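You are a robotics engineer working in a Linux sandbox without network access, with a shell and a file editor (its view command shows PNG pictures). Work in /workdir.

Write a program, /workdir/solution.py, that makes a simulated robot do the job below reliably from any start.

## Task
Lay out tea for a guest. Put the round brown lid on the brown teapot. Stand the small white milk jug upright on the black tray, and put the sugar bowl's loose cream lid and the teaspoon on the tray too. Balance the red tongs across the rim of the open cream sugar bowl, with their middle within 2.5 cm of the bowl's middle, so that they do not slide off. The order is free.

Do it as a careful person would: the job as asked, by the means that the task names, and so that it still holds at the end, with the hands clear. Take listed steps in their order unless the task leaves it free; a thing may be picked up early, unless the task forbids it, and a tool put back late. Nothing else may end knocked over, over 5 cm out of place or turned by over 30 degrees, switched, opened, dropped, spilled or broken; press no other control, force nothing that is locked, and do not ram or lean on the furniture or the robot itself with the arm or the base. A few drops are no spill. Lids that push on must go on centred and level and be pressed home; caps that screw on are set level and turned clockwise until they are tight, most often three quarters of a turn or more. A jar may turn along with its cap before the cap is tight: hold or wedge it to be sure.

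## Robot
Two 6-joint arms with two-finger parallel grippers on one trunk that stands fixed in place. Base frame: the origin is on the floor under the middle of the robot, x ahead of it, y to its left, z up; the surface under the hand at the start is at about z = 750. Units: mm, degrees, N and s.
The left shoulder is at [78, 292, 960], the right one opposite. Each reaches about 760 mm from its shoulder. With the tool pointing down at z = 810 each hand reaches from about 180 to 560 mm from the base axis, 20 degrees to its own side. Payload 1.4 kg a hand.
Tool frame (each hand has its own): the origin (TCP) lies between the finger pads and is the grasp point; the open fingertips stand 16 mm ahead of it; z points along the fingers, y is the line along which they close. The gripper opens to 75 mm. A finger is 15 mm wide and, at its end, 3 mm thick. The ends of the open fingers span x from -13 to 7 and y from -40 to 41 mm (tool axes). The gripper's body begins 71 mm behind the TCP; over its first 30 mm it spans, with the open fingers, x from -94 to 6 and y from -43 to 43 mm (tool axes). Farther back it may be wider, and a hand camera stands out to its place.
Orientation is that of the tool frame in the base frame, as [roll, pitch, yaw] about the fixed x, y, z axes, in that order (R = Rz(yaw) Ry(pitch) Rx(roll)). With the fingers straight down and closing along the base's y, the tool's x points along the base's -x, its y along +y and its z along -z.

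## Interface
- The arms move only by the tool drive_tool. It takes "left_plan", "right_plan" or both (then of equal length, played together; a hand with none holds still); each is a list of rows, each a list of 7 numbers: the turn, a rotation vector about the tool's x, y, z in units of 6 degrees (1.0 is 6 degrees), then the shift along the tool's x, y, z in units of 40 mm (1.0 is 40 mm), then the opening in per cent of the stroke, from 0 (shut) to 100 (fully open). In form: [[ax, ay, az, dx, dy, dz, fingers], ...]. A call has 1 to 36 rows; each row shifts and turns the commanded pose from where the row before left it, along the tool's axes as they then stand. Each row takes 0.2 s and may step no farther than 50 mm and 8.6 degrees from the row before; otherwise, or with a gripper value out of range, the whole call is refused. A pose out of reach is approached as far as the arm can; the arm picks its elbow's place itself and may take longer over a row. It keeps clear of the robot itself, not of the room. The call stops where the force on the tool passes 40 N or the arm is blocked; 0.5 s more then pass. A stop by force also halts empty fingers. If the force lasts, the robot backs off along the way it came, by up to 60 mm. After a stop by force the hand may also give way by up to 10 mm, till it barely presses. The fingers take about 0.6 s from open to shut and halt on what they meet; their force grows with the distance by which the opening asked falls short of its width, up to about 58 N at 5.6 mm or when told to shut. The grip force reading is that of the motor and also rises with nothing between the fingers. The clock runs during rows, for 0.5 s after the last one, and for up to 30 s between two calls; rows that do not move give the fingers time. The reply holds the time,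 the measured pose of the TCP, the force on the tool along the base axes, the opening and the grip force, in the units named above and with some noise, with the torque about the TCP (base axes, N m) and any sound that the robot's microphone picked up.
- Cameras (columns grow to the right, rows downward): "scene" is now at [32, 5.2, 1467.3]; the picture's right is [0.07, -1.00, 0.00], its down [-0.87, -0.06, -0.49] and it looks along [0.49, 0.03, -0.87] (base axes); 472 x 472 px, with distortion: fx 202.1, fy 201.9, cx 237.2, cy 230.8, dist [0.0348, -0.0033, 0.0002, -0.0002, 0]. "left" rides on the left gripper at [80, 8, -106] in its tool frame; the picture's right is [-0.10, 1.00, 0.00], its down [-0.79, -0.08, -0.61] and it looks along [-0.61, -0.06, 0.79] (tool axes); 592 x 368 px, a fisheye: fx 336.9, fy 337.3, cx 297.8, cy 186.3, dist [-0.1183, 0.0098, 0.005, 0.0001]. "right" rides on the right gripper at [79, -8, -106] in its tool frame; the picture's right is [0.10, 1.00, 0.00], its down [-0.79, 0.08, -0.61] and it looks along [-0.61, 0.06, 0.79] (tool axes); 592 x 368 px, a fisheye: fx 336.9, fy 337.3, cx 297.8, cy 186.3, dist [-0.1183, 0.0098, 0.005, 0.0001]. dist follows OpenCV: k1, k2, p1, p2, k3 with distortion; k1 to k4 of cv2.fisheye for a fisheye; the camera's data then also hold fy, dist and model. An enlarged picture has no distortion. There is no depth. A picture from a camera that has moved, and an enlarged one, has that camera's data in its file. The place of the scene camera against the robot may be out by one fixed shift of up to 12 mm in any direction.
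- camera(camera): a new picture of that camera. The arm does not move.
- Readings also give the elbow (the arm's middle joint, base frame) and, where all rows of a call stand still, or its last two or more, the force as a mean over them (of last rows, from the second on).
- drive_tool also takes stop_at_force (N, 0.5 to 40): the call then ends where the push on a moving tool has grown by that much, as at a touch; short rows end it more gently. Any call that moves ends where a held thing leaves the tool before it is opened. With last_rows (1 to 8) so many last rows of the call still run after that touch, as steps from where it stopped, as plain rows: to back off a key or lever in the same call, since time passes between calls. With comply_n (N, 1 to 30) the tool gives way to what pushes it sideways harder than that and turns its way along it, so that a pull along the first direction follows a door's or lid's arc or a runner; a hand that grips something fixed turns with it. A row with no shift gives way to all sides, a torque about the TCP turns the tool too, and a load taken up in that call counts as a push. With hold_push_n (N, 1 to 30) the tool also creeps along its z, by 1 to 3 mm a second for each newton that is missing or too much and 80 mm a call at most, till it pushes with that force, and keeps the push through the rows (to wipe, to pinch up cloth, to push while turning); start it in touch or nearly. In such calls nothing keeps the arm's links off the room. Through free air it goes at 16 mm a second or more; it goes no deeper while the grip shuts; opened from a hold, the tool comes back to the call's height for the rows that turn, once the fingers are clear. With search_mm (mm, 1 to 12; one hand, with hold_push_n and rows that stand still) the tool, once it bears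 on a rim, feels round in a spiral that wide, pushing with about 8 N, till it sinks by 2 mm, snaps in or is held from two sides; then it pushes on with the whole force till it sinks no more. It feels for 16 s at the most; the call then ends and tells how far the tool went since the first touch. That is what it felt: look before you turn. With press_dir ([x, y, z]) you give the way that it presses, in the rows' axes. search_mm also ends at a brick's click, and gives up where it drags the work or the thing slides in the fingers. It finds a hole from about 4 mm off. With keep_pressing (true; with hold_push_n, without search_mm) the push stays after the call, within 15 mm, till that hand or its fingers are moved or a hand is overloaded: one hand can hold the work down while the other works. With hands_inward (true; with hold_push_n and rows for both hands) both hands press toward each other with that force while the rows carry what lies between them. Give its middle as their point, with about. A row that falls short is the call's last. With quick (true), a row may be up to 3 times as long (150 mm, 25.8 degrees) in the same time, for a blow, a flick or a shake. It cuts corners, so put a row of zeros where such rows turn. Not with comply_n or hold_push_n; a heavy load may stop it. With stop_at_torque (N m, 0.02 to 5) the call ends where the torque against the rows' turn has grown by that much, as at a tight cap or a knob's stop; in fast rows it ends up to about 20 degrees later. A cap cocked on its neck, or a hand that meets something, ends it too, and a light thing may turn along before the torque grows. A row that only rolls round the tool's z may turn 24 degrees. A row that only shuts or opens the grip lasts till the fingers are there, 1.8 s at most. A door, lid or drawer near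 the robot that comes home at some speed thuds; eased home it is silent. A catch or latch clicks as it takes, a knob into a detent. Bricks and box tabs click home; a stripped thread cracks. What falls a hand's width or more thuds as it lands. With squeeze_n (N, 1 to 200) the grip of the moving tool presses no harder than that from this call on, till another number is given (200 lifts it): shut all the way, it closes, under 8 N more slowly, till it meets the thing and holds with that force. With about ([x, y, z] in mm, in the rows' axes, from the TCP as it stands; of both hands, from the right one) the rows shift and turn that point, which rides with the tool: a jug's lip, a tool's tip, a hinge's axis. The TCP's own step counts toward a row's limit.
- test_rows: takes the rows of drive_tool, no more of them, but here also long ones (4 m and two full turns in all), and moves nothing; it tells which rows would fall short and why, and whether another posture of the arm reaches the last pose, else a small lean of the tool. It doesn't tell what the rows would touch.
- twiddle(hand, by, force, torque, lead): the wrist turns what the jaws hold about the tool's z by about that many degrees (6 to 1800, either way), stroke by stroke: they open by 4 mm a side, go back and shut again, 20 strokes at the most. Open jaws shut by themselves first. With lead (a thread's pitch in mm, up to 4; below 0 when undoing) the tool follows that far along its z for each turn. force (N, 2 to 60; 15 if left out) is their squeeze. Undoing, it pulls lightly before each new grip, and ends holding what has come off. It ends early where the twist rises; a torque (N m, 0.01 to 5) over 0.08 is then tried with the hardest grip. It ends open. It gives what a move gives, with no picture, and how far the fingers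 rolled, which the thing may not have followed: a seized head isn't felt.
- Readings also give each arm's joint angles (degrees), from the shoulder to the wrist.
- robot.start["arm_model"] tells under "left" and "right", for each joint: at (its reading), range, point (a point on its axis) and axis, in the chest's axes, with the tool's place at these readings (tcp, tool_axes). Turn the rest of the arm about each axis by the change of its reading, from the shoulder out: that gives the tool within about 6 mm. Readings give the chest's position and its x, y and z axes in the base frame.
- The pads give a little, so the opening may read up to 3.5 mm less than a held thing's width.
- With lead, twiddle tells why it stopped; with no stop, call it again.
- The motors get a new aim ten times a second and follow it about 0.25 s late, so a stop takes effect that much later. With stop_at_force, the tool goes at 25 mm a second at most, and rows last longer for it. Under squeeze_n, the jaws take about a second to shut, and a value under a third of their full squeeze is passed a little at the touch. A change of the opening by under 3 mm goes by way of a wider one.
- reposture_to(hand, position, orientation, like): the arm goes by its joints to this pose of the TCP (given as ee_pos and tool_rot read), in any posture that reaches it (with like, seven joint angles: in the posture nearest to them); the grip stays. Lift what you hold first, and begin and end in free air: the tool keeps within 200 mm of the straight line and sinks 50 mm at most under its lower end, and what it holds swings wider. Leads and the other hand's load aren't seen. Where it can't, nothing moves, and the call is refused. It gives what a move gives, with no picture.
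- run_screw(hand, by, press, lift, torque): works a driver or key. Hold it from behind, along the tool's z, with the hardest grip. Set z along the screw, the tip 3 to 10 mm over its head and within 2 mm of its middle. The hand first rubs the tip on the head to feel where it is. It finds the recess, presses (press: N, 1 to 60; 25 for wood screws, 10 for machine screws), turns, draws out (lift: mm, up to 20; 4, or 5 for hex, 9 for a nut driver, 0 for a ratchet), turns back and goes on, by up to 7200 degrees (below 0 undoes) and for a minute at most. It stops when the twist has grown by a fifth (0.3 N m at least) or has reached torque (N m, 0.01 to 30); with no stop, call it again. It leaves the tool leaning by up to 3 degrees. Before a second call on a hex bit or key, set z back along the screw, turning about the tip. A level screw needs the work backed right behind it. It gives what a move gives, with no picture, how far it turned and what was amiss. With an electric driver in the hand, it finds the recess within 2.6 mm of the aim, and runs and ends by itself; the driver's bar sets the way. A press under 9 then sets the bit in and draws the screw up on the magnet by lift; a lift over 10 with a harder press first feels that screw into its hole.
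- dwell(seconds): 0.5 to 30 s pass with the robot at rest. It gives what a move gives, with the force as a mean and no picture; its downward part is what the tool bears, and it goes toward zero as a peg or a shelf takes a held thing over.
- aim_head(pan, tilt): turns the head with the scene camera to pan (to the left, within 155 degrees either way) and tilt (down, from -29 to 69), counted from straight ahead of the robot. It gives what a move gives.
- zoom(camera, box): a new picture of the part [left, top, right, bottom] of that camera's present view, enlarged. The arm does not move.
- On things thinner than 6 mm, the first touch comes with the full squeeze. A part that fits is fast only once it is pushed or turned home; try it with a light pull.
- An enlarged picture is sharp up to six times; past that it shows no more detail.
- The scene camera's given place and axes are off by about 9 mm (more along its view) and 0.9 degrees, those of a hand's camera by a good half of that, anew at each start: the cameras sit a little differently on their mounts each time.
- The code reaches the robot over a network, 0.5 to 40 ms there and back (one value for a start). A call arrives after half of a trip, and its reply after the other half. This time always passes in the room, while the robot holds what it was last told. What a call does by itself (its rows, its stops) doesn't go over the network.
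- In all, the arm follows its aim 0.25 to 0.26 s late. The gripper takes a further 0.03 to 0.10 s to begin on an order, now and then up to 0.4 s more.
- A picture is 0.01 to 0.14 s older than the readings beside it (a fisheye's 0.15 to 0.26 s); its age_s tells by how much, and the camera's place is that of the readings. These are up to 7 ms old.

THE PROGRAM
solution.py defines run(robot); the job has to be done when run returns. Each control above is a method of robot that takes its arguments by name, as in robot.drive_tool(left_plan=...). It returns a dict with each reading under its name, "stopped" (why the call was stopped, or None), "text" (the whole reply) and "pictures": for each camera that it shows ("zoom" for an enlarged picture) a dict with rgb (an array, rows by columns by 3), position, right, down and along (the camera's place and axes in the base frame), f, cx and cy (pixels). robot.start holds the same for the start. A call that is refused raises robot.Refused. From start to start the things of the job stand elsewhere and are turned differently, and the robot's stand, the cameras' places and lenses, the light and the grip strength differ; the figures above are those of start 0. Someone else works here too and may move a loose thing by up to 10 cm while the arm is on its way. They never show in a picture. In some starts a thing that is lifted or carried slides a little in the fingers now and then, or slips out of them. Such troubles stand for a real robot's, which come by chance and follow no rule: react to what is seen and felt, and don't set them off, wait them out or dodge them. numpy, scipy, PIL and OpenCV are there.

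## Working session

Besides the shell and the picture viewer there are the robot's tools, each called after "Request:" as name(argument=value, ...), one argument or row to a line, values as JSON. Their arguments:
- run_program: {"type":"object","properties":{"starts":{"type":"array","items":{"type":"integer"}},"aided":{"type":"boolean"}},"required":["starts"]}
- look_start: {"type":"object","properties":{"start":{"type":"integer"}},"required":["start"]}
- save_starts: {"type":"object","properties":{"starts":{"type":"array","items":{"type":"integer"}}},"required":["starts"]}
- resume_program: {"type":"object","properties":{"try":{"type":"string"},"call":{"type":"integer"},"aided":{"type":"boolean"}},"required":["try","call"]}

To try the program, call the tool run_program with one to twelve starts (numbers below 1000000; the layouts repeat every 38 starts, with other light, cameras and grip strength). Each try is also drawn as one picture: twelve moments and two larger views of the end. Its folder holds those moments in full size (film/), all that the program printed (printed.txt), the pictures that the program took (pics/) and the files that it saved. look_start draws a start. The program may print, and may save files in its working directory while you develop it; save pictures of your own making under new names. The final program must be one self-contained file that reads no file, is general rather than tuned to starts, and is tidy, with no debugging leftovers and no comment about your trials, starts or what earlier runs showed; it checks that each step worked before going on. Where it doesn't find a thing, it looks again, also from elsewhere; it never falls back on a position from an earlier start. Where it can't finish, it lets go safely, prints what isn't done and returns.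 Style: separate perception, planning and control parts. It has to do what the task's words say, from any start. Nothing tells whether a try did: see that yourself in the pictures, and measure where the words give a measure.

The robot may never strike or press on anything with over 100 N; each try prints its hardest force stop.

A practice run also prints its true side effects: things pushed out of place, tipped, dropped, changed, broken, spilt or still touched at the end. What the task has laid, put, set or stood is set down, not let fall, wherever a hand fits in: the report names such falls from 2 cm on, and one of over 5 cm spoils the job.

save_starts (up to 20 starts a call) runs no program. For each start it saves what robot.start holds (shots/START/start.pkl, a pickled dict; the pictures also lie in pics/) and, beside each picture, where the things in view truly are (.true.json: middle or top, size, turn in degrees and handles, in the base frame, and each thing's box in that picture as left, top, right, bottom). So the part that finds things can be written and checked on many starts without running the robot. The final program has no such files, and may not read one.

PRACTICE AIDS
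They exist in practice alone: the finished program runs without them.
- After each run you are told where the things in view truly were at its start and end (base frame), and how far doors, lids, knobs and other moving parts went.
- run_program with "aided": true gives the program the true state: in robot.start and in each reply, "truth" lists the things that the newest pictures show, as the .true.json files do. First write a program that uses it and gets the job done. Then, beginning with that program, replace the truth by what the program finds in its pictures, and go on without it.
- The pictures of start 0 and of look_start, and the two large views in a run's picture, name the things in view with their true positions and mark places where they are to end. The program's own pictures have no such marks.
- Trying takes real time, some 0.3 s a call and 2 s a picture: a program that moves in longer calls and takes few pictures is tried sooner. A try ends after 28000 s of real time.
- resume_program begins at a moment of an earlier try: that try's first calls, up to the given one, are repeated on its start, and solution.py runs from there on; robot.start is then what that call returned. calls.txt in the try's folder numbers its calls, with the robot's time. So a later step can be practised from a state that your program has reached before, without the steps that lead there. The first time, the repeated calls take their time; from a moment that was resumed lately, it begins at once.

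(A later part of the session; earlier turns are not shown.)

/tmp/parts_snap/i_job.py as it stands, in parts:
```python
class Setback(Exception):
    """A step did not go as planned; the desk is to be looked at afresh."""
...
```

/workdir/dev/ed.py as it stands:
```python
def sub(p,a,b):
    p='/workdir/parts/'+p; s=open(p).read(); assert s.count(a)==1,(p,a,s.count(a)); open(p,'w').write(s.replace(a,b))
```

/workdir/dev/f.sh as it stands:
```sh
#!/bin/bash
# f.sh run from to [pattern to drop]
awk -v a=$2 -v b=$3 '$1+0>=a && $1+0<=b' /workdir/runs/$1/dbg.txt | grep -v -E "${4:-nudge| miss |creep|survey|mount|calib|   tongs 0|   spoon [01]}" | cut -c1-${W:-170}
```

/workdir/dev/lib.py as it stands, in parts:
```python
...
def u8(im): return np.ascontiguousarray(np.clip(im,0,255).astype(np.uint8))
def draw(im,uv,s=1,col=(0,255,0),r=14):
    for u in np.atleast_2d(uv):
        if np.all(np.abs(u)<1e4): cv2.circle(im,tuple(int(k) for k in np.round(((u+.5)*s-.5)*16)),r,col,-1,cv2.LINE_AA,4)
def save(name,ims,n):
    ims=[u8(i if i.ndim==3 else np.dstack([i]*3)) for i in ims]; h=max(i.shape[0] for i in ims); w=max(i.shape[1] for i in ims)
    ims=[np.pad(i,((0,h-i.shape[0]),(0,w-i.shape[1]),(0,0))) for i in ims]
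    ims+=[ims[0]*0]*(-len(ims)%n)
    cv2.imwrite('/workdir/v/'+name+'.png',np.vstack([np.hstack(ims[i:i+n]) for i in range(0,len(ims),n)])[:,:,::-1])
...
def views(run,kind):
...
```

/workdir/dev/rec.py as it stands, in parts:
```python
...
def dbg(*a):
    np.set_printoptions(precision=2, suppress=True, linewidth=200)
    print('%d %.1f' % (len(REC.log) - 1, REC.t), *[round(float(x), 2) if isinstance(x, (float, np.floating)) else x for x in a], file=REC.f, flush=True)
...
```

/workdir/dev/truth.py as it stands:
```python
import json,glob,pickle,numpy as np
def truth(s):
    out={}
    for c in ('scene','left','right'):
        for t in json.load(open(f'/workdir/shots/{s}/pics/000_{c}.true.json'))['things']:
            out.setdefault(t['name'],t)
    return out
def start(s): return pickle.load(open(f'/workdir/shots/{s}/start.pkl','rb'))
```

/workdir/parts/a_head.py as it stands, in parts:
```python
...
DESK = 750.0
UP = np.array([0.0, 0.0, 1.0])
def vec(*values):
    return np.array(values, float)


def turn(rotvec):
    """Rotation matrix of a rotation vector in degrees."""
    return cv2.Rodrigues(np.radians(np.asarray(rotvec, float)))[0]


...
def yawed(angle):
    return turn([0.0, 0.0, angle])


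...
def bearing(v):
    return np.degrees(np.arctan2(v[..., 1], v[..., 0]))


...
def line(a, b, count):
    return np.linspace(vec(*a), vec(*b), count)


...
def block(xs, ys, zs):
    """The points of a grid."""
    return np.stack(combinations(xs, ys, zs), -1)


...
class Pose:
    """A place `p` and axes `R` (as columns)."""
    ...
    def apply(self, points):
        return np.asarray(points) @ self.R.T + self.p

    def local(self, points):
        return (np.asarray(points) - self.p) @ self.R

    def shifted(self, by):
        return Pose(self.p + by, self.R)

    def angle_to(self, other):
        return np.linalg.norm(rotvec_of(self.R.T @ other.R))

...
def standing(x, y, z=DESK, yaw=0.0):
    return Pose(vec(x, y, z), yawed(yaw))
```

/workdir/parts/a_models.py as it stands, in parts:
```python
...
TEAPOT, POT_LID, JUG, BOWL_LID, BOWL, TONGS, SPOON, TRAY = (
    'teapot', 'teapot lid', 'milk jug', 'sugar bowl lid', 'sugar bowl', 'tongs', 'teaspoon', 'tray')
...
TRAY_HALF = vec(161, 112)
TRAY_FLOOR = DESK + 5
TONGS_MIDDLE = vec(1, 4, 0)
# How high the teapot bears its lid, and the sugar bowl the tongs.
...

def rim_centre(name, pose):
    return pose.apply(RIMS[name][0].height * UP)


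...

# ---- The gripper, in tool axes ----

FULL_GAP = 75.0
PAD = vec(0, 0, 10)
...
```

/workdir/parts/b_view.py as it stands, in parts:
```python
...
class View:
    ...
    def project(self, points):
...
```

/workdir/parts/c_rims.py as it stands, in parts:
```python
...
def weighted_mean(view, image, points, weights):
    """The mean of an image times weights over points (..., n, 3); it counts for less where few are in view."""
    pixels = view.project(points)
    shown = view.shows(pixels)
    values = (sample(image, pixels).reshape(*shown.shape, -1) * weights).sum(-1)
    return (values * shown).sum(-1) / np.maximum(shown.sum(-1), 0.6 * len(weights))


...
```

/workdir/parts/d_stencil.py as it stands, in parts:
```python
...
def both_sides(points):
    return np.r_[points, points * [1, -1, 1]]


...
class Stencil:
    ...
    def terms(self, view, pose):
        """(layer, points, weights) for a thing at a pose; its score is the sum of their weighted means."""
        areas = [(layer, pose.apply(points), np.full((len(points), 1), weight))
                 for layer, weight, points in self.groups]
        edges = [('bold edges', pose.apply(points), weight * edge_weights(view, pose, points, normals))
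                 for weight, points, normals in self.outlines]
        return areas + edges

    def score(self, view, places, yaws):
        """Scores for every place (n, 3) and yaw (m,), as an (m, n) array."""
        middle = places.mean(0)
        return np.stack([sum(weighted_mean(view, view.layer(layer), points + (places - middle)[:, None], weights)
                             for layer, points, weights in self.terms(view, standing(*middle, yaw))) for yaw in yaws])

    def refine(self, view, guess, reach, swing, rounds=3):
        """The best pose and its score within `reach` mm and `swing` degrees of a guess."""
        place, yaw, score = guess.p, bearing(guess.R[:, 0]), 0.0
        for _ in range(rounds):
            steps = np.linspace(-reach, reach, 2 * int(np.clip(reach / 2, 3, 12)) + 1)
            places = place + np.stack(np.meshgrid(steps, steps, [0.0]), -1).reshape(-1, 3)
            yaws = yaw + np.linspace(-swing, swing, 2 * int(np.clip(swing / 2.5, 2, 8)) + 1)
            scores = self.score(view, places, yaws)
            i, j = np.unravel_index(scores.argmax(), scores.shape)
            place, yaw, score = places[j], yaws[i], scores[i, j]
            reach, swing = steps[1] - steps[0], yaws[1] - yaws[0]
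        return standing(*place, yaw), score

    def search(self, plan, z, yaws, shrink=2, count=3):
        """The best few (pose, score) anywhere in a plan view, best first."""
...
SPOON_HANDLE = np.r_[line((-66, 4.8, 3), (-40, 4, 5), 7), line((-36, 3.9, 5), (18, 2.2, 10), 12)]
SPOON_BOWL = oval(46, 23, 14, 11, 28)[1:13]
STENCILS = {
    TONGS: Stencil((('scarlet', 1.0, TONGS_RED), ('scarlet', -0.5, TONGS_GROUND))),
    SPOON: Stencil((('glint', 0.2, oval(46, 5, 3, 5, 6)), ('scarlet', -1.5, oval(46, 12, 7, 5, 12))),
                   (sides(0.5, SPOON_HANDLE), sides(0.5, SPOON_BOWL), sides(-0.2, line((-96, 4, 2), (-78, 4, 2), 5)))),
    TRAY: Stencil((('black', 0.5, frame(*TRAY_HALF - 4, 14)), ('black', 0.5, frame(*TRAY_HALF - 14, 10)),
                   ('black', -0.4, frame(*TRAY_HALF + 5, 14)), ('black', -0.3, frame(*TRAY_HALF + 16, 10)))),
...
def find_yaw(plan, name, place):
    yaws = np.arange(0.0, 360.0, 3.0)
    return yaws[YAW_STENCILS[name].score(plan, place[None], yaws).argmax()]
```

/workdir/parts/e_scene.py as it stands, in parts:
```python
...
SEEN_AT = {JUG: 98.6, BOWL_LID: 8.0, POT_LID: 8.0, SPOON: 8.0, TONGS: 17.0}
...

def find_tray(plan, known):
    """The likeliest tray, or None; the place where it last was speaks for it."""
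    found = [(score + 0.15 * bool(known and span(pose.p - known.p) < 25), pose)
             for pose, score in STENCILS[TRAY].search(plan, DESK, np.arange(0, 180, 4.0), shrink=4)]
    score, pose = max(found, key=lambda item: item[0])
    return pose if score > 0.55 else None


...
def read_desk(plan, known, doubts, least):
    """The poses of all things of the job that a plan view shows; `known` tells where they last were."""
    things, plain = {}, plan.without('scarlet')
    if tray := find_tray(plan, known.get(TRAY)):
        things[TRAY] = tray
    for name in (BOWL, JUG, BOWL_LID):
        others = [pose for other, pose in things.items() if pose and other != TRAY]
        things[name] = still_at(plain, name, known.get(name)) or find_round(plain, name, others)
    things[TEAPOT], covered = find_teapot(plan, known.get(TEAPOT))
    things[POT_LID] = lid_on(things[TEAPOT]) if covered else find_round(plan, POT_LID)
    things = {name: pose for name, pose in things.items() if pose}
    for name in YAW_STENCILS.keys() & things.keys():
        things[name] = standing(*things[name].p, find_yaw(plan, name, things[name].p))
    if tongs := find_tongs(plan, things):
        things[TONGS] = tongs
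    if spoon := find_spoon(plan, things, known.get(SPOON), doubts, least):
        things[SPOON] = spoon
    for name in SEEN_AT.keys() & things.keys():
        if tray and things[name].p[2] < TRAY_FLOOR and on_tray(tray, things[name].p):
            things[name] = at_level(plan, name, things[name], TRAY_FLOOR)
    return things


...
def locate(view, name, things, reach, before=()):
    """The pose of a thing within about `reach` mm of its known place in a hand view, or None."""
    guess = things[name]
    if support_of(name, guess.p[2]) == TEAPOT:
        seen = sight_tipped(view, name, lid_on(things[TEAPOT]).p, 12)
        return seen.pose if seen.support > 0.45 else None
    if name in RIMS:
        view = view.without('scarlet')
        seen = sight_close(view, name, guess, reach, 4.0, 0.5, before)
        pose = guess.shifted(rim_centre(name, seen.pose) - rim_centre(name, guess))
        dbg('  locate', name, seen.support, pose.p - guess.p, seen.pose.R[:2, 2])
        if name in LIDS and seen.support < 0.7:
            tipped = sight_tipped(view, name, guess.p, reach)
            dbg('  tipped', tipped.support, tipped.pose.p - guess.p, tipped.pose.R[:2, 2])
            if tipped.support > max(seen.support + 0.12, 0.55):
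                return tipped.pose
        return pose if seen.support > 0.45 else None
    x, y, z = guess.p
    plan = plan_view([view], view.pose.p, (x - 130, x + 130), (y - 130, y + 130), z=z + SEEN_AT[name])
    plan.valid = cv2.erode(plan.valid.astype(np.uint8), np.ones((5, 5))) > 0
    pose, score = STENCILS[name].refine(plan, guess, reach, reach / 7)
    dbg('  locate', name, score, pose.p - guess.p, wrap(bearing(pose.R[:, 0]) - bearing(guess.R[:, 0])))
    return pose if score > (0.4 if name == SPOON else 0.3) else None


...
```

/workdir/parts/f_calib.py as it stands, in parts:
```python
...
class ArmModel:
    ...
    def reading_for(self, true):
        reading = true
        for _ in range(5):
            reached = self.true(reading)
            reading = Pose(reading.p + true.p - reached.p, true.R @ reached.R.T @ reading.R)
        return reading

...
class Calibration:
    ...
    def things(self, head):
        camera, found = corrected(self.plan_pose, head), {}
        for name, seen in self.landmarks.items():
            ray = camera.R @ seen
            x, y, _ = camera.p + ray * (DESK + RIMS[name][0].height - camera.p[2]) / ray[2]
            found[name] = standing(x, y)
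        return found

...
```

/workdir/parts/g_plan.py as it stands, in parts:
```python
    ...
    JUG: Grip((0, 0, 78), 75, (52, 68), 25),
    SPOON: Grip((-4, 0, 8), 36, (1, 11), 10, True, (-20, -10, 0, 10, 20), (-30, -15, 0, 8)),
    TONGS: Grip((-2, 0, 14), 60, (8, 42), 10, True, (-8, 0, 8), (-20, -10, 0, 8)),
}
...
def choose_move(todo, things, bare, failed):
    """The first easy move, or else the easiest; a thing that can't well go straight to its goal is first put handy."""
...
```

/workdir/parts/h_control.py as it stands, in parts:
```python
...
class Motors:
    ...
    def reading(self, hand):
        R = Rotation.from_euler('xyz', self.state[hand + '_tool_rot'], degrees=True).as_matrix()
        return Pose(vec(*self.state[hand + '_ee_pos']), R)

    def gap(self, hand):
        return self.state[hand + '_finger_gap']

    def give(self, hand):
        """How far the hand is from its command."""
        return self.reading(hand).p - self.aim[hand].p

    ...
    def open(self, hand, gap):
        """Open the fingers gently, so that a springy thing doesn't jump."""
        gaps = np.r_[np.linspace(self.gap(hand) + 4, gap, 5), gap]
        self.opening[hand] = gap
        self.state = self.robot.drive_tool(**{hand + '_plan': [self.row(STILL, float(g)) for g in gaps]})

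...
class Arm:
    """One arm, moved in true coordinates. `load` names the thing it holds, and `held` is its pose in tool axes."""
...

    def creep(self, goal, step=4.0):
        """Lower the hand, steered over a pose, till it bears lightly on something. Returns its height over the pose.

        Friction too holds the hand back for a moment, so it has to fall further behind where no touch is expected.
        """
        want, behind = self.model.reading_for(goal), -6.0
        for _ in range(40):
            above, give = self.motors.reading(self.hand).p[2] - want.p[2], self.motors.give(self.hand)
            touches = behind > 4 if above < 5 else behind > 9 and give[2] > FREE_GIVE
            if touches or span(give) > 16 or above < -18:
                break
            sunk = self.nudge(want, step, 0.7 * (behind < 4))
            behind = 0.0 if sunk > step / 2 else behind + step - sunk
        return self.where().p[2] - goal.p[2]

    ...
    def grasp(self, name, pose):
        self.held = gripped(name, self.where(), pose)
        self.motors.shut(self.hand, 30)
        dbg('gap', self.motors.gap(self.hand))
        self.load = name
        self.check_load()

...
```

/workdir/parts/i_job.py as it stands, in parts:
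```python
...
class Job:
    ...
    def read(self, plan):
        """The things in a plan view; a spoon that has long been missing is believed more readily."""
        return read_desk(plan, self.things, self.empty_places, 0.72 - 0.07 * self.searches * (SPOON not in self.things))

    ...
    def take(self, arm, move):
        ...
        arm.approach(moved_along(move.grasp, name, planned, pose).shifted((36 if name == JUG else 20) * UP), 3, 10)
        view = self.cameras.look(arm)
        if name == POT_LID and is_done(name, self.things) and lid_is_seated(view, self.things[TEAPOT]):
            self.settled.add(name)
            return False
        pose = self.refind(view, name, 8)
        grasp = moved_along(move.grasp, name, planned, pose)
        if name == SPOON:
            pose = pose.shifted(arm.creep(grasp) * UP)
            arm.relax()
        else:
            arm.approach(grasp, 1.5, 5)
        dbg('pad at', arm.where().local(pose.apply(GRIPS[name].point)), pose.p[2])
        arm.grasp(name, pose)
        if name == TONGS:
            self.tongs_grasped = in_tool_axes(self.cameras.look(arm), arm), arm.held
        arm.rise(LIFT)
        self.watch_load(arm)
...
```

```bash
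cd /workdir && W=200 dev/f.sh 024_start86 196 232 'mount|calib|survey|nudge' | head -30; python3 - <<'EOF'
import sys; sys.path.insert(0,'/workdir/dev')
from lib import *
run='024_start86'
ims=[]
for o in views(run,'hand'):
    if 215<o['i']<232 or 445<o['i']<455:
        v=o['view']; im=u8((v.rgb/255)**.7*255); p=o['things'][SPOON]; draw(im,v.project(p.apply(np.r_[both_sides(SPOON_HANDLE),both_sides(SPOON_BOWL)]))[::2],r=10); ims.append(im[:330,100:500]); print(o['i'],[t for t in o['truth'] if t['name']==SPOON])
o=list(views(run,'plan'))[-2]; v=o['view']; c=v.project(vec(410,-70,750)).astype(int)
im=u8((v.rgb/255)**.7*255); ims.append(cv2.resize(im[c[1]-80:c[1]+80,c[0]-100:c[0]+100],None,fx=2,fy=2))
save('a',ims,3)
EOF
```

```text
196        TRUE teaspoon [403.  20. 785.   0.] 93.0 
198 194.3 carry 2.71 [ 342.31 -283.64  755.  ] 15.98
199        TRUE teaspoon [404. -65. 769.  18.] 79.0 
199 196.9       stop: stopped in row 11 (right hand): the held thing left the tool; the commanded pose is now the measured one
199 196.9 SETBACK the fingers do not hold the teaspoon
215 207.0   tongs 0.87
215 207.0   spoon 0.75
215 207.0 MOVE teaspoon right 4.07 True 0.0 [416.57 -67.35 768.  ] [ 342.76 -283.89  755.  ]
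223 225.0   locate teaspoon 0.52 [-12.89  -0.67   0.  ] -3.93
229 229.0   locate teaspoon 0.4 [ 1.11 -4.44  0.  ] -2.0
229 229.0 SETBACK the hand camera does not find the teaspoon
223 [{'name': 'teaspoon', 'centre': [404.0, -65.0, 769.0], 'size': [140.0, 29.0, 14.0], 'yaw': 79.0, 'tilt': 18, 'foot_top_z': [743.0, 795.0], 'handles': [[400.0, -84.0, 773.0]]}]
229 [{'name': 'teaspoon', 'centre': [404.0, -65.0, 769.0], 'size': [140.0, 29.0, 14.0], 'yaw': 79.0, 'tilt': 18, 'foot_top_z': [743.0, 795.0], 'handles': [[400.0, -84.0, 773.0]]}]
452 [{'name': 'teaspoon', 'centre': [404.0, -65.0, 769.0], 'size': [140.0, 29.0, 14.0], 'yaw': 79.0, 'tilt': 17, 'foot_top_z': [744.0, 794.0], 'handles': [[400.0, -84.0, 773.0]]}]
```

View /workdir/v/a.png

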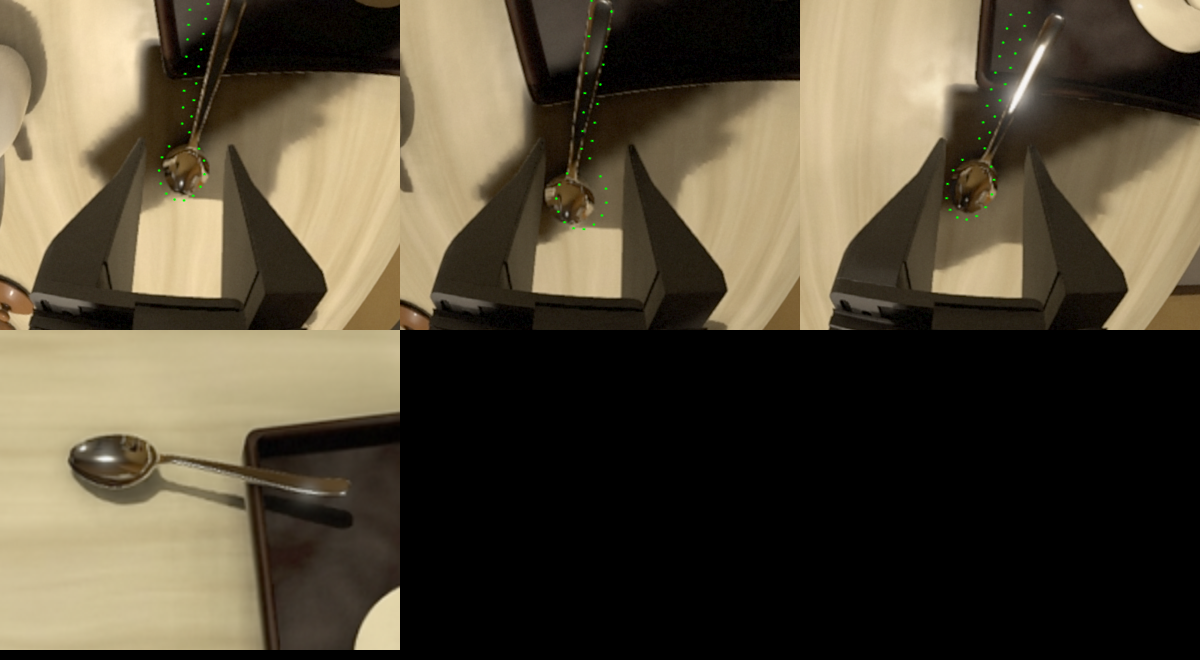

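```bash
cd /workdir && cat > dev/t61.py <<'EOF'
import glob,re
for f in sorted(glob.glob('/workdir/runs/0[12]*/dbg.txt')):
    L=open(f).read().split('\n')
    for i,l in enumerate(L):
        if 'held thing left' in l:
            n=int(l.split()[0]); mv=[k for k in L[:i] if ' MOVE ' in k][-1]; name=re.search(r'MOVE (.*) (left|right)',mv).group(1)
            T=[k for k in L if 'TRUE '+name+' [' in k and k.split()[0].isdigit()]
            before=[k for k in T if int(k.split()[0])<n][-1:]; after=[k for k in T if n<=int(k.split()[0])<=n+10][-1:]
            g=lambda a: a and re.search(r'\[.*?\]',a[0]).group(0)
            print(f[14:-8],n,name,re.search(r'row \d+',l).group(0),g(before),'->',g(after))
EOF
python3 dev/t61.py; cat dev/e30.py | head -30
```

```text
016_start7 171 teaspoon row 1 [315. -33. 757.  18.] -> [ 381. -350.  779.    3.]
016_start8 130 sugar bowl lid row 1 [553. 129. 768.   0.] -> []
018_start25 72 teapot lid row 8 [577. 211. 797.   0.] -> [541. 243. 770.   0.]
018_start28 350 tongs row 11 [440. 425. 791.   0.] -> [418. 357. 765.   0.]
018_start6 196 sugar bowl lid row 9 [644. 108. 793.   0.] -> [575.  78. 768.   0.]
020_start11 206 teaspoon row 9 [247.  49. 785.  22.] -> [269.  10. 757.  18.]
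020_start13 448 sugar bowl lid row 11 [633. 129. 794.   0.] -> [551.  83. 768.   0.]
020_start13 561 milk jug row 11 [605. -63. 822.   1.] -> [ 613. -132.  800.    0.]
021_start14 138 sugar bowl lid row 21 [520. 143. 793.   0.] -> [435.  -6. 776.  15.]
021_start14 398 milk jug row 7 [571.  -2. 824.   1.] -> [561.  -9. 800.   0.]
022_start32 76 teapot lid row 17 [451. 130. 791.   1.] -> [470. 226. 770.   0.]
022_start32 121 teapot lid row 12 [470. 227. 798.   0.] -> [417. 262. 770.   0.]
022_start32 499 teapot lid row 1 [417. 262. 781.   0.] -> [414. 267. 770.   0.]
022_start55 158 sugar bowl lid row 15 [590.  35. 791.   1.] -> [455.   7. 774.  11.]
023_start111 204 teaspoon row 8 [364.  17. 781.   1.] -> [378. -10. 757.  18.]
023_start78 272 milk jug row 9 [557. -61. 825.   0.] -> [532. -78. 800.   0.]
023_start79 69 teapot lid row 8 [552. 224. 796.   0.] -> [527. 247. 770.   0.]
023_start79 114 teapot lid row 15 [526. 247. 798.   0.] -> [541. 296. 770.   0.]
023_start79 160 sugar bowl lid row 11 [568. 120. 794.   0.] -> [483.  82. 768.   0.]
024_start86 66 teapot lid row 1 [579. 177. 775.   4.] -> [580. 175. 770.   0.]
024_start86 199 teaspoon row 11 [403.  20. 785.   0.] -> [404. -65. 769.  18.]


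_read = Job.read
def _hiding_read(self, plan):
    seen = _read(self, plan)
    x = round([t for t in self.robot.start['truth'] if t['name'] == 'teaspoon'][0]['centre'][0])
    hide = [(SPOON,), (JUG, TONGS), (POT_LID, SPOON), (BOWL_LID, BOWL), (TEAPOT, TRAY)][x % 5]
    if plan.pose.p[2] > 1300 and not self.searches:
        dbg('HIDE', hide)
        for n in hide: seen.pop(n, None)
    else:
        dbg('SEEN', {n: np.r_[p.p, bearing(p.R[:, 0])].round(0).tolist() for n, p in seen.items()})
    return seen
Job.read = _hiding_read
```

```bash
cd /workdir && python3 - <<'EOF'
import sys,re; sys.path.insert(0,'dev')
from ed import sub
sub('d_stencil.py','''    def score(self, view, places, yaws):
        """Scores for every place (n, 3) and yaw (m,), as an (m, n) array."""
        middle = places.mean(0)
        return np.stack([sum(weighted_mean(view, view.layer(layer), points + (places - middle)[:, None], weights)
                             for layer, points, weights in self.terms(view, standing(*middle, yaw))) for yaw in yaws])
''','''    def score(self, view, pose, shifts, spins):
        """Scores of a pose for every shift (n, 3) and turn about the vertical (m,), as an (m, n) array."""
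        return np.stack([sum(weighted_mean(view, view.layer(layer), points + shifts[:, None], weights)
                             for layer, points, weights in self.terms(view, pose.spun(spin))) for spin in spins])
''')
sub('d_stencil.py','''        place, yaw, score = guess.p, bearing(guess.R[:, 0]), 0.0
        for _ in range(rounds):
            steps = np.linspace(-reach, reach, 2 * int(np.clip(reach / 2, 3, 12)) + 1)
            places = place + np.stack(np.meshgrid(steps, steps, [0.0]), -1).reshape(-1, 3)
            yaws = yaw + np.linspace(-swing, swing, 2 * int(np.clip(swing / 2.5, 2, 8)) + 1)
            scores = self.score(view, places, yaws)
            i, j = np.unravel_index(scores.argmax(), scores.shape)
            place, yaw, score = places[j], yaws[i], scores[i, j]
            reach, swing = steps[1] - steps[0], yaws[1] - yaws[0]
        return standing(*place, yaw), score
''','''        pose = guess
        for _ in range(3):
            steps = np.linspace(-reach, reach, 2 * int(np.clip(reach / 2, 3, 12)) + 1)
            spins = np.linspace(-swing, swing, 2 * int(np.clip(swing / 2.5, 2, 8)) + 1)
            shifts = block(steps, steps, [0])
            scores = self.score(view, pose, shifts, spins)
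            i, j = np.unravel_index(scores.argmax(), scores.shape)
            pose = pose.spun(spins[i]).shifted(shifts[j])
            reach, swing = steps[1] - steps[0], spins[1] - spins[0]
        return pose, scores.max()
''')
sub('d_stencil.py','def refine(self, view, guess, reach, swing, rounds=3):','def refine(self, view, guess, reach, swing):')
sub('d_stencil.py','score(plan, place[None], yaws)','score(plan, standing(*place), np.zeros((1, 3)), yaws)')
sub('a_head.py','''    def angle_to(self''','''    def spun(self, angle):
        """The pose turned about the vertical through its own place."""
        return Pose(self.p, yawed(angle) @ self.R)

    def angle_to(self''')
sub('a_models.py','''TRAY_FLOOR = DESK + 5
''','''TRAY_FLOOR, TRAY_RIM = DESK + 5, DESK + 22
''')
sub('a_models.py','''# ---- The gripper, in tool axes ----
''','''# The spoon's lower outline from the end of its handle to the tip of its bowl.
SPOON_KEEL = np.r_[line((-68, 0, 0), (18, 0, 8), 29), line((21, 0, 7), (45, 0, 0), 9), line((48, 0, 0), (66, 0, 6), 7)]


def spoon_at_rest(pose, tray, balance):
    """How the spoon lies on desk, tray and the tray's rim, if its weight acts at x = `balance`."""
    inward = (TRAY_HALF - np.abs(tray.local(pose.apply(SPOON_KEEL))[:, :2])).min(1)
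    lift = np.select([inward > 6, inward > 0], [TRAY_FLOOR, TRAY_RIM], DESK) - SPOON_KEEL[:, 2]
    x = SPOON_KEEL[:, 0]
    back, front = x < balance, x > balance
    slopes = (lift[front] - lift[back, None]) / (x[front] - x[back, None])
    heights = lift[back, None] + slopes * (balance - x[back, None])
    slope = slopes.flat[heights.argmax()]
    R = yawed(bearing(pose.R[:, 0])) @ turn([0, -np.degrees(np.arctan(slope)), 0])
    return Pose(vec(*pose.p[:2], heights.max() - slope * balance), R)


# ---- The gripper, in tool axes ----
''')
sub('e_scene.py','''def find_tray(plan, known):''','''def rest_spoon(plan, pose, tray):
    """The pose of a spoon that was found as if it lay on the desk, though it may lie on the tray or over its rim."""
    found = []
    for balance in (-5.5, 25.5):
        guess = pose
        for reach in (16, 5):
            guess, score = STENCILS[SPOON].refine(plan, spoon_at_rest(guess, tray, balance), reach, reach / 2)
        found.append((score, guess))
    return max(found, key=lambda item: item[0])[1]


def find_tray(plan, known):''')
sub('e_scene.py','''        things[SPOON] = spoon
    for name in SEEN_AT.keys() & things.keys():
''','''        things[SPOON] = rest_spoon(plan, spoon, tray) if tray else spoon
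    for name in (SEEN_AT.keys() - {SPOON}) & things.keys():
''')
sub('h_control.py','def creep(self, goal, step=4.0):','def creep(self, goal, step=4.0, deepest=18.0):')
sub('h_control.py','or above < -18:','or above < -deepest:')
sub('i_job.py','''            pose = pose.shifted(arm.creep(grasp) * UP)
''','''            lies_flat = abs(pose.R[2, 0]) < 0.08
            pose = pose.shifted(arm.creep(grasp, deepest=18 if lies_flat else 6) * UP)
''')
sub('g_plan.py','(-30, -15, 0, 8)),\n    TONGS','(-45, -30, -15, 0, 8)),\n    TONGS')
EOF
cat > dev/t62.py <<'EOF'
from lib import *
run='024_start86'; ims=[]
def show(v,p,crop): 
    im=u8((v.rgb/255)**.7*255); draw(im,v.project(p.apply(np.r_[both_sides(SPOON_HANDLE),both_sides(SPOON_BOWL)]))[::2],r=10); ims.append(im[crop])
P=list(views(run,'plan'))
for o in P[3:7]:
    T=read_desk(o['view'],o['things'],[],0.72); p=T[SPOON]; print(o['i'],p.p,bearing(p.R[:,0]),np.degrees(np.arcsin(p.R[2,0])))
for o in views(run,'hand'):
    if 215<o['i']<232 or 445<o['i']<455:
        q=locate(o['view'],SPOON,T,20); print(); show(o['view'],q or p,np.s_[:330,100:500])
m=choose_move([SPOON],T,[],[]); print(m.cost,m.hand,p.local(m.grasp.apply(PAD)),m.grasp.R,m.goal.p)
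save('a',ims,3)
EOF
D=1 python3 dev/t62.py
```

```text
  tongs 0.867   spoon 1.158 98 [410.44  15.56 750.  ] 92.5 0.0
  tongs 0.865   spoon 1.157 159 [410.44  15.56 750.  ] 92.5 0.0
  tongs 0.866   spoon 0.753 207 [410.15 -70.85 761.54] 77.9791666666667 -13.516079070045096
  tongs 0.867   spoon 0.914 237 [413.96 -71.52 761.54] 83.05059523809523 -13.516079070045096
  locate teaspoon 0.613 [-5.78 -1.33  0.  ] -5.0 
  locate teaspoon 0.508 [13.33  2.    0.  ] 3.929 
  locate teaspoon 0.519 [-5.33 -1.56  0.  ] -3.929 
3.8617495470387118 right [4. 0. 8.] [[ 0.05 -1.   -0.  ]
 [-1.   -0.05  0.  ]
 [-0.   -0.   -1.  ]] [ 342.76 -283.89  755.  ]
```

View /workdir/v/a.png

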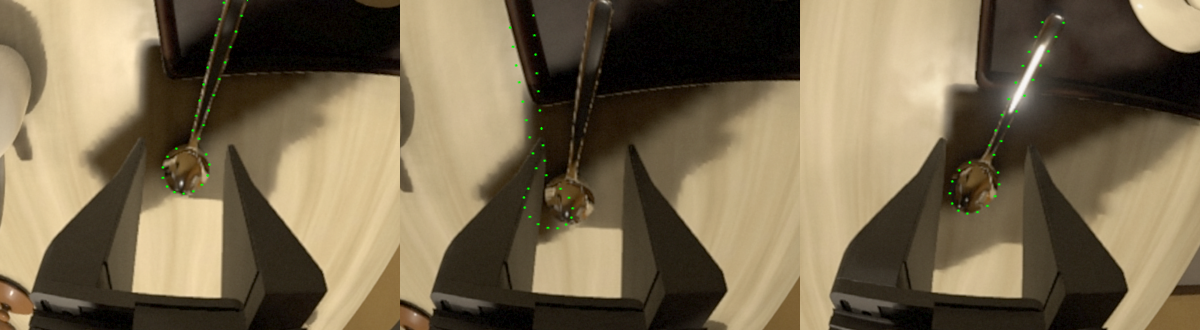

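```bash
cd /workdir && cat > dev/t63.py <<'EOF'
from lib import *
run='024_start86'; ims=[]
P=list(views(run,'plan'))
for o in P[5:]:
    v=o['view']; T=read_desk(v,o['things'],[],0.72); p=T[SPOON]; print(o['i'],p.p,bearing(p.R[:,0]),np.degrees(np.arcsin(p.R[2,0])),STENCILS[SPOON].refine(v,p,.1,.1)[1])
    c=v.project(vec(410,-70,750)).astype(int); im=u8((v.rgb/255)**.7*255); im=cv2.resize(im[c[1]-50:c[1]+50,c[0]-100:c[0]+100],None,fx=2,fy=2)
    draw(im,v.project(p.apply(np.r_[both_sides(SPOON_HANDLE),both_sides(SPOON_BOWL)]))[::2]-c+[100,50],2,r=10); ims.append(im)
save('a',ims,3)
EOF
python3 dev/t63.py
```

```text
207 [410.15 -70.85 761.54] 77.9791666666667 -13.516079070045096 0.833646046141555
237 [413.96 -71.52 761.54] 83.05059523809523 -13.516079070045096 0.8094690697236276
300 [410.15 -71.33 761.54] 77.93750000000001 -13.516079070045096 0.890956709116274
362 [410.15 -71.56 761.54] 77.93750000000001 -13.516079070045096 0.882532427326954
436 [410.19 -71.56 761.54] 77.9375 -13.516079070045096 0.8844570133084199
461 [410.15 -71.56 761.54] 77.93750000000001 -13.516079070045096 0.8855750354683748
```

View /workdir/v/a.png

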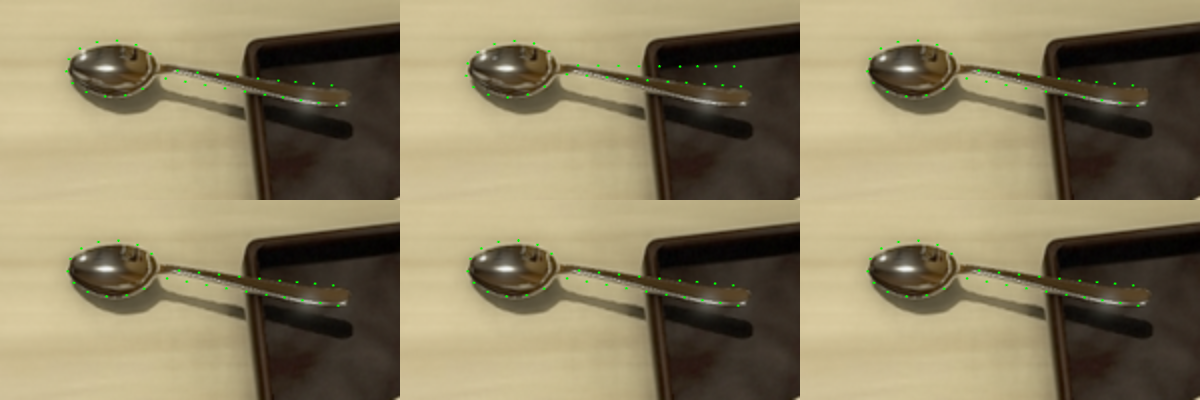

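```bash
cd /workdir && python3 - <<'EOF'
import sys,re; sys.path.insert(0,'dev')
from ed import sub
sub('e_scene.py','''        for reach in (16, 5):
            guess, score = STENCILS[SPOON].refine(plan, spoon_at_rest(guess, tray, balance), reach, reach / 2)
''','''        for reach in (16, 6):
            guess, score = STENCILS[SPOON].refine(plan, spoon_at_rest(guess, tray, balance), reach, 8)
''')
sub('e_scene.py','refine(plan, guess, reach, reach / 7)','refine(plan, guess, reach, reach / (7 if lies_flat(guess) else 3))')
sub('a_models.py','def rim_centre(','''def lies_flat(pose):
    return pose.R[2, 2] > 0.997


def rim_centre(''')
sub('i_job.py','''            lies_flat = abs(pose.R[2, 0]) < 0.08
            pose = pose.shifted(arm.creep(grasp, deepest=18 if lies_flat else 6) * UP)
''','''            pose = pose.shifted(arm.creep(grasp, deepest=18 if lies_flat(pose) else 6) * UP)
''')
EOF
python3 dev/t63.py
cat > dev/e31.py <<'EOF'


_follow = Arm.follow
_dropped = set()
def _dropping_follow(self, path, step):
    if not self.load or self.load in _dropped:
        return _follow(self, path, step)
    _dropped.add(self.load)
    m = self.motors
    rng = np.random.default_rng(int(abs(m.robot.start['left_ee_pos'][0]) * 100 + m.robot.start['pictures']['scene']['f'] * 1000) + len(_dropped))
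    sag = max(-m.give(self.hand)[2], 0)
    rows = m.rows(self.hand, [self.model.reading_for(p).shifted(sag * UP) for p in path], step)
    k = min(int(rng.integers(7, 23)), len(rows) - 1)
    rows = rows[:k + 2]
    for r in rows[k:]: r[6] = min(100.0, (m.gap(self.hand) + 30) / 0.75)
    dbg('DROP', self.load, k)
    m.state = m.robot.drive_tool(**{self.hand + '_plan': rows})
    m.aim[self.hand] = m.reading(self.hand); m.opening[self.hand] = rows[-1][6] * 0.75
    self.load = None
    raise Setback('dropped')
Arm.follow = _dropping_follow
EOF
./build.sh dev/e31.py
```

```text
207 [410.   -70.89 761.54] 77.66666666666669 -13.516079070045096 0.8339685455391429
237 [410.22 -71.11 761.54] 78.07142857142856 -13.516079070045096 0.8213140270318349
300 [410.   -71.56 761.54] 77.625 -13.516079070045096 0.8897439187204896
362 [410.   -71.56 761.54] 77.625 -13.516079070045096 0.8820615004415125
436 [410.   -71.56 761.54] 77.625 -13.516079070045096 0.8835955841746378
461 [410.   -71.56 761.54] 77.625 -13.516079070045096 0.8848528940732217
```

Request:
run_program(
  starts=[97,98,99,101,102,103,104,105,106,107],
  aided=true,
)

```text
start 97: the program ran to its end; ended at 945 s after 671 calls; force stops 0; side effects: milk jug tipped; teaspoon was let fall 5 cm into its place; picture: runs/025_start97/film.png
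truly, at the start (base frame, mm): teapot lid middle [522.0, 122.0, 770.0], turned -20.0 degrees; teapot middle [641.0, 298.0, 797.0], turned 91.0 degrees; milk jug middle [558.0, -110.0, 800.0], turned 0.0 degrees; tea tray top [410.0, -320.0, 755.0], turned -90.0 degrees; sugar bowl lid middle [634.0, 5.0, 768.0], turned -54.0 degrees; teaspoon middle [392.0, -20.0, 757.0], turned 168.0 degrees; tongs middle [414.0, 349.0, 765.0], turned -90.0 degrees; sugar bowl middle [381.0, 79.0, 782.0], turned -161.0 degrees; leather tray middle [410.0, -320.0, 761.0], turned -90.0 degrees; top desk drawer middle [459.0, 30.0, 613.0], slid to 0.0 (shut 0.0, open 360.0); mobile phone middle [613.0, 529.0, 755.0], turned -84.0 degrees
truly, at the end (base frame, mm): teapot lid middle [642.0, 301.0, 854.0], turned 2.0 degrees; teapot middle [641.0, 298.0, 797.0], turned 91.0 degrees; milk jug middle [438.0, -384.0, 785.0], turned -63.0 degrees; tea tray top [410.0, -320.0, 755.0], turned -90.0 degrees; sugar bowl lid middle [375.0, -316.0, 779.0], turned -109.0 degrees; teaspoon middle [366.0, -287.0, 762.0], turned 131.0 degrees; tongs middle [374.0, 76.0, 824.0], turned 145.0 degrees; sugar bowl middle [381.0, 79.0, 782.0], turned -161.0 degrees; leather tray middle [410.0, -320.0, 761.0], turned -90.0 degrees; tea bag middle [547.0, -560.0, 760.0]
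truly, parts that move: top desk drawer slides from 0 (shut) to 360 (open) mm: 0 at the start, 0 to 0 on the way, 0 at the end; kettle lid turns from 0 (shut) to 80 (open) degrees: 0 at the start, 0 to 0 on the way, 0 at the end; kettle switch turns from 0 (shut) to 14 (open) degrees: 0 at the start, 0 to 0 on the way, 0 at the end; kettle lid button slides from 0 (shut) to 3 (open) mm: -0 at the start, -0 to -0 on the way, -0 at the end; desk light switch rocker turns from -7 (shut) to 7 (open) degrees: 7 at the start, 7 to 7 on the way, 7 at the end; earbud case lid turns from 0 (shut) to 100 (open) degrees: -0 at the start, -0 to -0 on the way, -0 at the end; middle desk drawer slides from 0 (shut) to 360 (open) mm: 0 at the start, 0 to 0 on the way, 0 at the end
Moving the teapot lid: dropped.
Moving the sugar bowl lid: dropped.
Moving the sugar bowl lid: the hand camera does not find the sugar bowl lid.
Moving the teaspoon: the hand camera does not find the teaspoon.
Moving the teaspoon: dropped.
Moving the milk jug: dropped.
Moving the milk jug: the hand camera does not find the milk jug.
Moving the tongs: dropped.
Moving the teaspoon: the hand camera does not find the teaspoon.
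Not done: the teaspoon is not on the tray; the milk jug is not on the tray.

start 98: the simulator could not run this start; take another

start 99: the program ran to its end; ended at 970 s after 758 calls; force stops 0; side effects: milk jug tipped; tongs tipped; tongs was dropped, not set down; picture: runs/025_start99/film.png
truly, at the start (base frame, mm): teapot lid middle [622.0, 204.0, 770.0], turned -22.0 degrees; teapot middle [619.0, 395.0, 797.0], turned -99.0 degrees; milk jug middle [558.0, -60.0, 800.0], turned 0.0 degrees; tea tray top [410.0, -270.0, 755.0], turned -90.0 degrees; sugar bowl lid middle [555.0, 46.0, 768.0], turned -10.0 degrees; teaspoon middle [296.0, 54.0, 757.0], turned 114.0 degrees; tongs middle [450.0, 293.0, 765.0], turned -90.0 degrees; sugar bowl middle [295.0, 300.0, 782.0], turned 36.0 degrees; leather tray middle [410.0, -270.0, 761.0], turned -90.0 degrees; top desk drawer middle [459.0, 80.0, 613.0], slid to 0.0 (shut 0.0, open 360.0)
truly, at the end (base frame, mm): teapot lid middle [617.0, 391.0, 854.0], turned 22.0 degrees; teapot middle [619.0, 395.0, 797.0], turned -99.0 degrees; milk jug middle [458.0, -379.0, 787.0], turned 35.0 degrees; tea tray top [410.0, -270.0, 755.0], turned -90.0 degrees; sugar bowl lid middle [397.0, -170.0, 773.0], turned -104.0 degrees; teaspoon middle [411.0, -248.0, 762.0], turned 13.0 degrees; tongs middle [357.0, 273.0, 758.0], turned -134.0 degrees; sugar bowl middle [295.0, 299.0, 782.0], turned 37.0 degrees; leather tray middle [410.0, -270.0, 761.0], turned -90.0 degrees; tea bag middle [547.0, -510.0, 760.0]
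truly, parts that move: top desk drawer slides from 0 (shut) to 360 (open) mm: 0 at the start, 0 to 0 on the way, 0 at the end; kettle lid turns from 0 (shut) to 80 (open) degrees: 0 at the start, 0 to 0 on the way, 0 at the end; kettle switch turns from 0 (shut) to 14 (open) degrees: 0 at the start, 0 to 0 on the way, 0 at the end; desk light switch rocker turns from -7 (shut) to 7 (open) degrees: 7 at the start, 7 to 7 on the way, 7 at the end; kettle lid button slides from 0 (shut) to 3 (open) mm: -0 at the start, -0 to -0 on the way, -0 at the end; earbud case lid turns from 0 (shut) to 100 (open) degrees: -0 at the start, -0 to -0 on the way, -0 at the end; middle desk drawer slides from 0 (shut) to 360 (open) mm: 0 at the start, 0 to 0 on the way, 0 at the end
Moving the teapot lid: dropped.
Moving the teapot lid: the hand camera does not find the teapot lid.
Moving the sugar bowl lid: dropped.
Moving the sugar bowl lid: the hand camera does not find the sugar bowl lid.
Moving the teaspoon: dropped.
Moving the milk jug: dropped.
Moving the milk jug: the hand camera does not find the milk jug.
Moving the tongs: the hand camera does not find the tongs.
Moving the tongs: dropped.
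Moving the tongs: the fingers do not hold the tongs.
Moving the tongs: the fingers do not hold the tongs.
Moving the tongs: the hand camera does not find the tongs.
Moving the tongs: the hand camera does not find the tongs.
Moving the tongs: the hand camera does not find the tongs.
Not done: the milk jug is not on the tray; the tongs are not across the sugar bowl.

start 101: the simulator could not run this start; take another

start 102: the simulator could not run this start; take another

start 103: the simulator could not run this start; take another

start 104: the program ran to its end; ended at 1004 s after 715 calls; force stops 0; side effects: milk jug tipped; tongs tipped; milk jug was dropped, not set down; picture: runs/025_start104/film.png
truly, at the start (base frame, mm): teapot lid middle [601.0, 252.0, 770.0], turned 20.0 degrees; teapot middle [573.0, 442.0, 797.0], turned 94.0 degrees; milk jug middle [607.0, -27.0, 800.0], turned -90.0 degrees; tea tray top [410.0, -220.0, 755.0], turned -90.0 degrees; sugar bowl lid middle [669.0, 91.0, 768.0], turned -88.0 degrees; teaspoon middle [322.0, 89.0, 757.0], turned 93.0 degrees; tongs middle [452.0, 424.0, 765.0], turned -90.0 degrees; sugar bowl middle [416.0, 168.0, 782.0], turned 56.0 degrees; leather tray middle [410.0, -220.0, 761.0], turned -90.0 degrees
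truly, at the end (base frame, mm): teapot lid middle [575.0, 444.0, 854.0], turned 31.0 degrees; teapot middle [573.0, 442.0, 797.0], turned 94.0 degrees; milk jug middle [418.0, -294.0, 784.0], turned -1.0 degrees; tea tray top [410.0, -220.0, 755.0], turned -90.0 degrees; sugar bowl lid middle [345.0, -110.0, 773.0], turned -73.0 degrees; teaspoon middle [407.0, -213.0, 762.0], turned -10.0 degrees; tongs middle [482.0, 156.0, 822.0], turned 168.0 degrees; sugar bowl middle [416.0, 168.0, 782.0], turned 57.0 degrees; leather tray middle [410.0, -220.0, 761.0], turned -90.0 degrees; tea bag middle [547.0, -460.0, 760.0]
truly, parts that move: top desk drawer slides from 0 (shut) to 360 (open) mm: 0 at the start, 0 to 0 on the way, 0 at the end; kettle lid turns from 0 (shut) to 80 (open) degrees: 0 at the start, 0 to 0 on the way, 0 at the end; kettle switch turns from 0 (shut) to 14 (open) degrees: 0 at the start, 0 to 0 on the way, 0 at the end; desk light switch rocker turns from -7 (shut) to 7 (open) degrees: 7 at the start, 7 to 7 on the way, 7 at the end; kettle lid button slides from 0 (shut) to 3 (open) mm: -0 at the start, -0 to -0 on the way, -0 at the end; middle desk drawer slides from 0 (shut) to 360 (open) mm: 0 at the start, 0 to 0 on the way, 0 at the end; earbud case lid turns from 0 (shut) to 100 (open) degrees: -0 at the start, -0 to -0 on the way, -0 at the end
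Moving the teapot lid: dropped.
Moving the sugar bowl lid: dropped.
Moving the teaspoon: dropped.
Moving the teaspoon: the fingers do not hold the teaspoon.
Moving the milk jug: dropped.
Moving the milk jug: the hand camera does not find the milk jug.
Moving the tongs: dropped.
Not done: the milk jug is not on the tray.

start 105: the program ran to its end; ended at 908 s after 640 calls; force stops 0; side effects: milk jug tipped; teapot lid was dropped, not set down; milk jug was dropped, not set down; milk jug was let fall 7 cm into its place; picture: runs/025_start105/film.png
truly, at the start (base frame, mm): teapot lid middle [540.0, 210.0, 770.0], turned -110.0 degrees; teapot middle [533.0, 416.0, 797.0], turned 5.0 degrees; milk jug middle [577.0, -11.0, 800.0], turned -2.0 degrees; tea tray top [360.0, -270.0, 755.0], turned -90.0 degrees; sugar bowl lid middle [535.0, 94.0, 768.0], turned -163.0 degrees; teaspoon middle [346.0, 40.0, 757.0], turned 154.0 degrees; tongs middle [369.0, 482.0, 765.0], turned -90.0 degrees; sugar bowl middle [282.0, 253.0, 782.0], turned 90.0 degrees; leather tray middle [360.0, -270.0, 761.0], turned -90.0 degrees; top desk drawer middle [409.0, 80.0, 613.0], slid to 0.0 (shut 0.0, open 360.0); stoneware cup middle [719.0, 187.0, 785.0], turned 111.0 degrees; stoneware cup middle [719.0, 275.0, 785.0], turned 44.0 degrees
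truly, at the end (base frame, mm): teapot lid middle [588.0, 347.0, 770.0], turned -97.0 degrees; teapot middle [463.0, 355.0, 797.0], turned 4.0 degrees; milk jug middle [595.0, -233.0, 781.0], turned -54.0 degrees; tea tray top [360.0, -270.0, 755.0], turned -90.0 degrees; sugar bowl lid middle [327.0, -190.0, 773.0], turned 151.0 degrees; teaspoon middle [366.0, -271.0, 762.0], turned -152.0 degrees; tongs middle [277.0, 250.0, 824.0], turned 149.0 degrees; sugar bowl middle [282.0, 253.0, 782.0], turned 91.0 degrees; leather tray middle [360.0, -270.0, 761.0], turned -90.0 degrees; tea bag middle [497.0, -510.0, 760.0]; tea bag middle [560.0, -508.0, 760.0]; bamboo dish middle [560.0, -508.0, 757.0], turned -89.0 degrees; mobile phone middle [563.0, 579.0, 755.0], turned -84.0 degrees
truly, parts that move: top desk drawer slides from 0 (shut) to 360 (open) mm: 0 at the start, 0 to 0 on the way, 0 at the end; kettle lid turns from 0 (shut) to 80 (open) degrees: 0 at the start, 0 to 0 on the way, 0 at the end; kettle switch turns from 0 (shut) to 14 (open) degrees: 0 at the start, 0 to 0 on the way, 0 at the end; kettle lid button slides from 0 (shut) to 3 (open) mm: -0 at the start, -0 to -0 on the way, -0 at the end; desk light switch rocker turns from -7 (shut) to 7 (open) degrees: 7 at the start, 7 to 7 on the way, 7 at the end; earbud case lid turns from 0 (shut) to 100 (open) degrees: -0 at the start, -0 to -0 on the way, -0 at the end; middle desk drawer slides from 0 (shut) to 360 (open) mm: 0 at the start, 0 to 0 on the way, 0 at the end
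Moving the teapot lid: dropped.
Moving the sugar bowl lid: dropped.
Moving the teaspoon: dropped.
Moving the milk jug: dropped.
Moving the milk jug: the hand camera does not find the milk jug.
Moving the tongs: dropped.
Moving the tongs: they have slid in the fingers.
Not done: the lid is not on the teapot; the milk jug is not on the tray.

start 106: the program ran to its end; ended at 893 s after 626 calls; force stops 0; side effects: tongs was dropped, not set down; milk jug was dropped, not set down; milk jug was let fall 5 cm into its place; picture: runs/025_start106/film.png
truly, at the start (base frame, mm): teapot lid middle [519.0, 156.0, 770.0], turned -78.0 degrees; teapot middle [484.0, 363.0, 797.0], turned 29.0 degrees; milk jug middle [508.0, -110.0, 800.0], turned 0.0 degrees; tea tray top [360.0, -320.0, 755.0], turned -90.0 degrees; sugar bowl lid middle [515.0, 2.0, 768.0], turned 75.0 degrees; teaspoon middle [281.0, -55.0, 757.0], turned -75.0 degrees; tongs middle [327.0, 368.0, 765.0], turned -90.0 degrees; sugar bowl middle [316.0, 150.0, 782.0], turned 84.0 degrees; leather tray middle [360.0, -320.0, 761.0], turned -90.0 degrees; mobile phone middle [563.0, 529.0, 755.0], turned -84.0 degrees; top desk drawer middle [409.0, 30.0, 613.0], slid to 0.0 (shut 0.0, open 360.0); kettle lid button middle [752.0, -45.0, 898.0], slid to -0.0 (shut 0.0, open 3.0)
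truly, at the end (base frame, mm): teapot lid middle [583.0, 355.0, 854.0], turned -120.0 degrees; teapot middle [581.0, 353.0, 797.0], turned 31.0 degrees; milk jug middle [432.0, -295.0, 802.0], turned -23.0 degrees; tea tray top [360.0, -320.0, 755.0], turned -90.0 degrees; sugar bowl lid middle [327.0, -218.0, 773.0], turned 90.0 degrees; teaspoon middle [344.0, -323.0, 762.0], turned -160.0 degrees; tongs middle [306.0, 210.0, 765.0], turned 176.0 degrees; sugar bowl middle [316.0, 149.0, 782.0], turned 84.0 degrees; leather tray middle [360.0, -320.0, 761.0], turned -90.0 degrees; tea bag middle [497.0, -560.0, 760.0]; mobile phone middle [563.0, 529.0, 755.0], turned -84.0 degrees; tea bag middle [560.0, -558.0, 760.0]; bamboo dish middle [560.0, -558.0, 757.0], turned -89.0 degrees
truly, parts that move: top desk drawer slides from 0 (shut) to 360 (open) mm: 0 at the start, 0 to 0 on the way, 0 at the end; kettle lid button slides from 0 (shut) to 3 (open) mm: -0 at the start, -0 to -0 on the way, -0 at the end; kettle lid turns from 0 (shut) to 80 (open) degrees: 0 at the start, 0 to 0 on the way, 0 at the end; kettle switch turns from 0 (shut) to 14 (open) degrees: 0 at the start, 0 to 0 on the way, 0 at the end; desk light switch rocker turns from -7 (shut) to 7 (open) degrees: 7 at the start, 7 to 7 on the way, 7 at the end; earbud case lid turns from 0 (shut) to 100 (open) degrees: -0 at the start, -0 to -0 on the way, -0 at the end; middle desk drawer slides from 0 (shut) to 360 (open) mm: 0 at the start, 0 to 0 on the way, 0 at the end
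Moving the teapot lid: dropped.
Moving the sugar bowl lid: dropped.
Moving the sugar bowl lid: the hand camera does not find the sugar bowl lid.
Moving the teaspoon: dropped.
Moving the milk jug: dropped.
Moving the milk jug: the hand camera does not find the milk jug.
Moving the tongs: dropped.
Not done: the milk jug is not on the tray; the tongs are not across the sugar bowl.

start 107: the simulator could not run this start; take another
```

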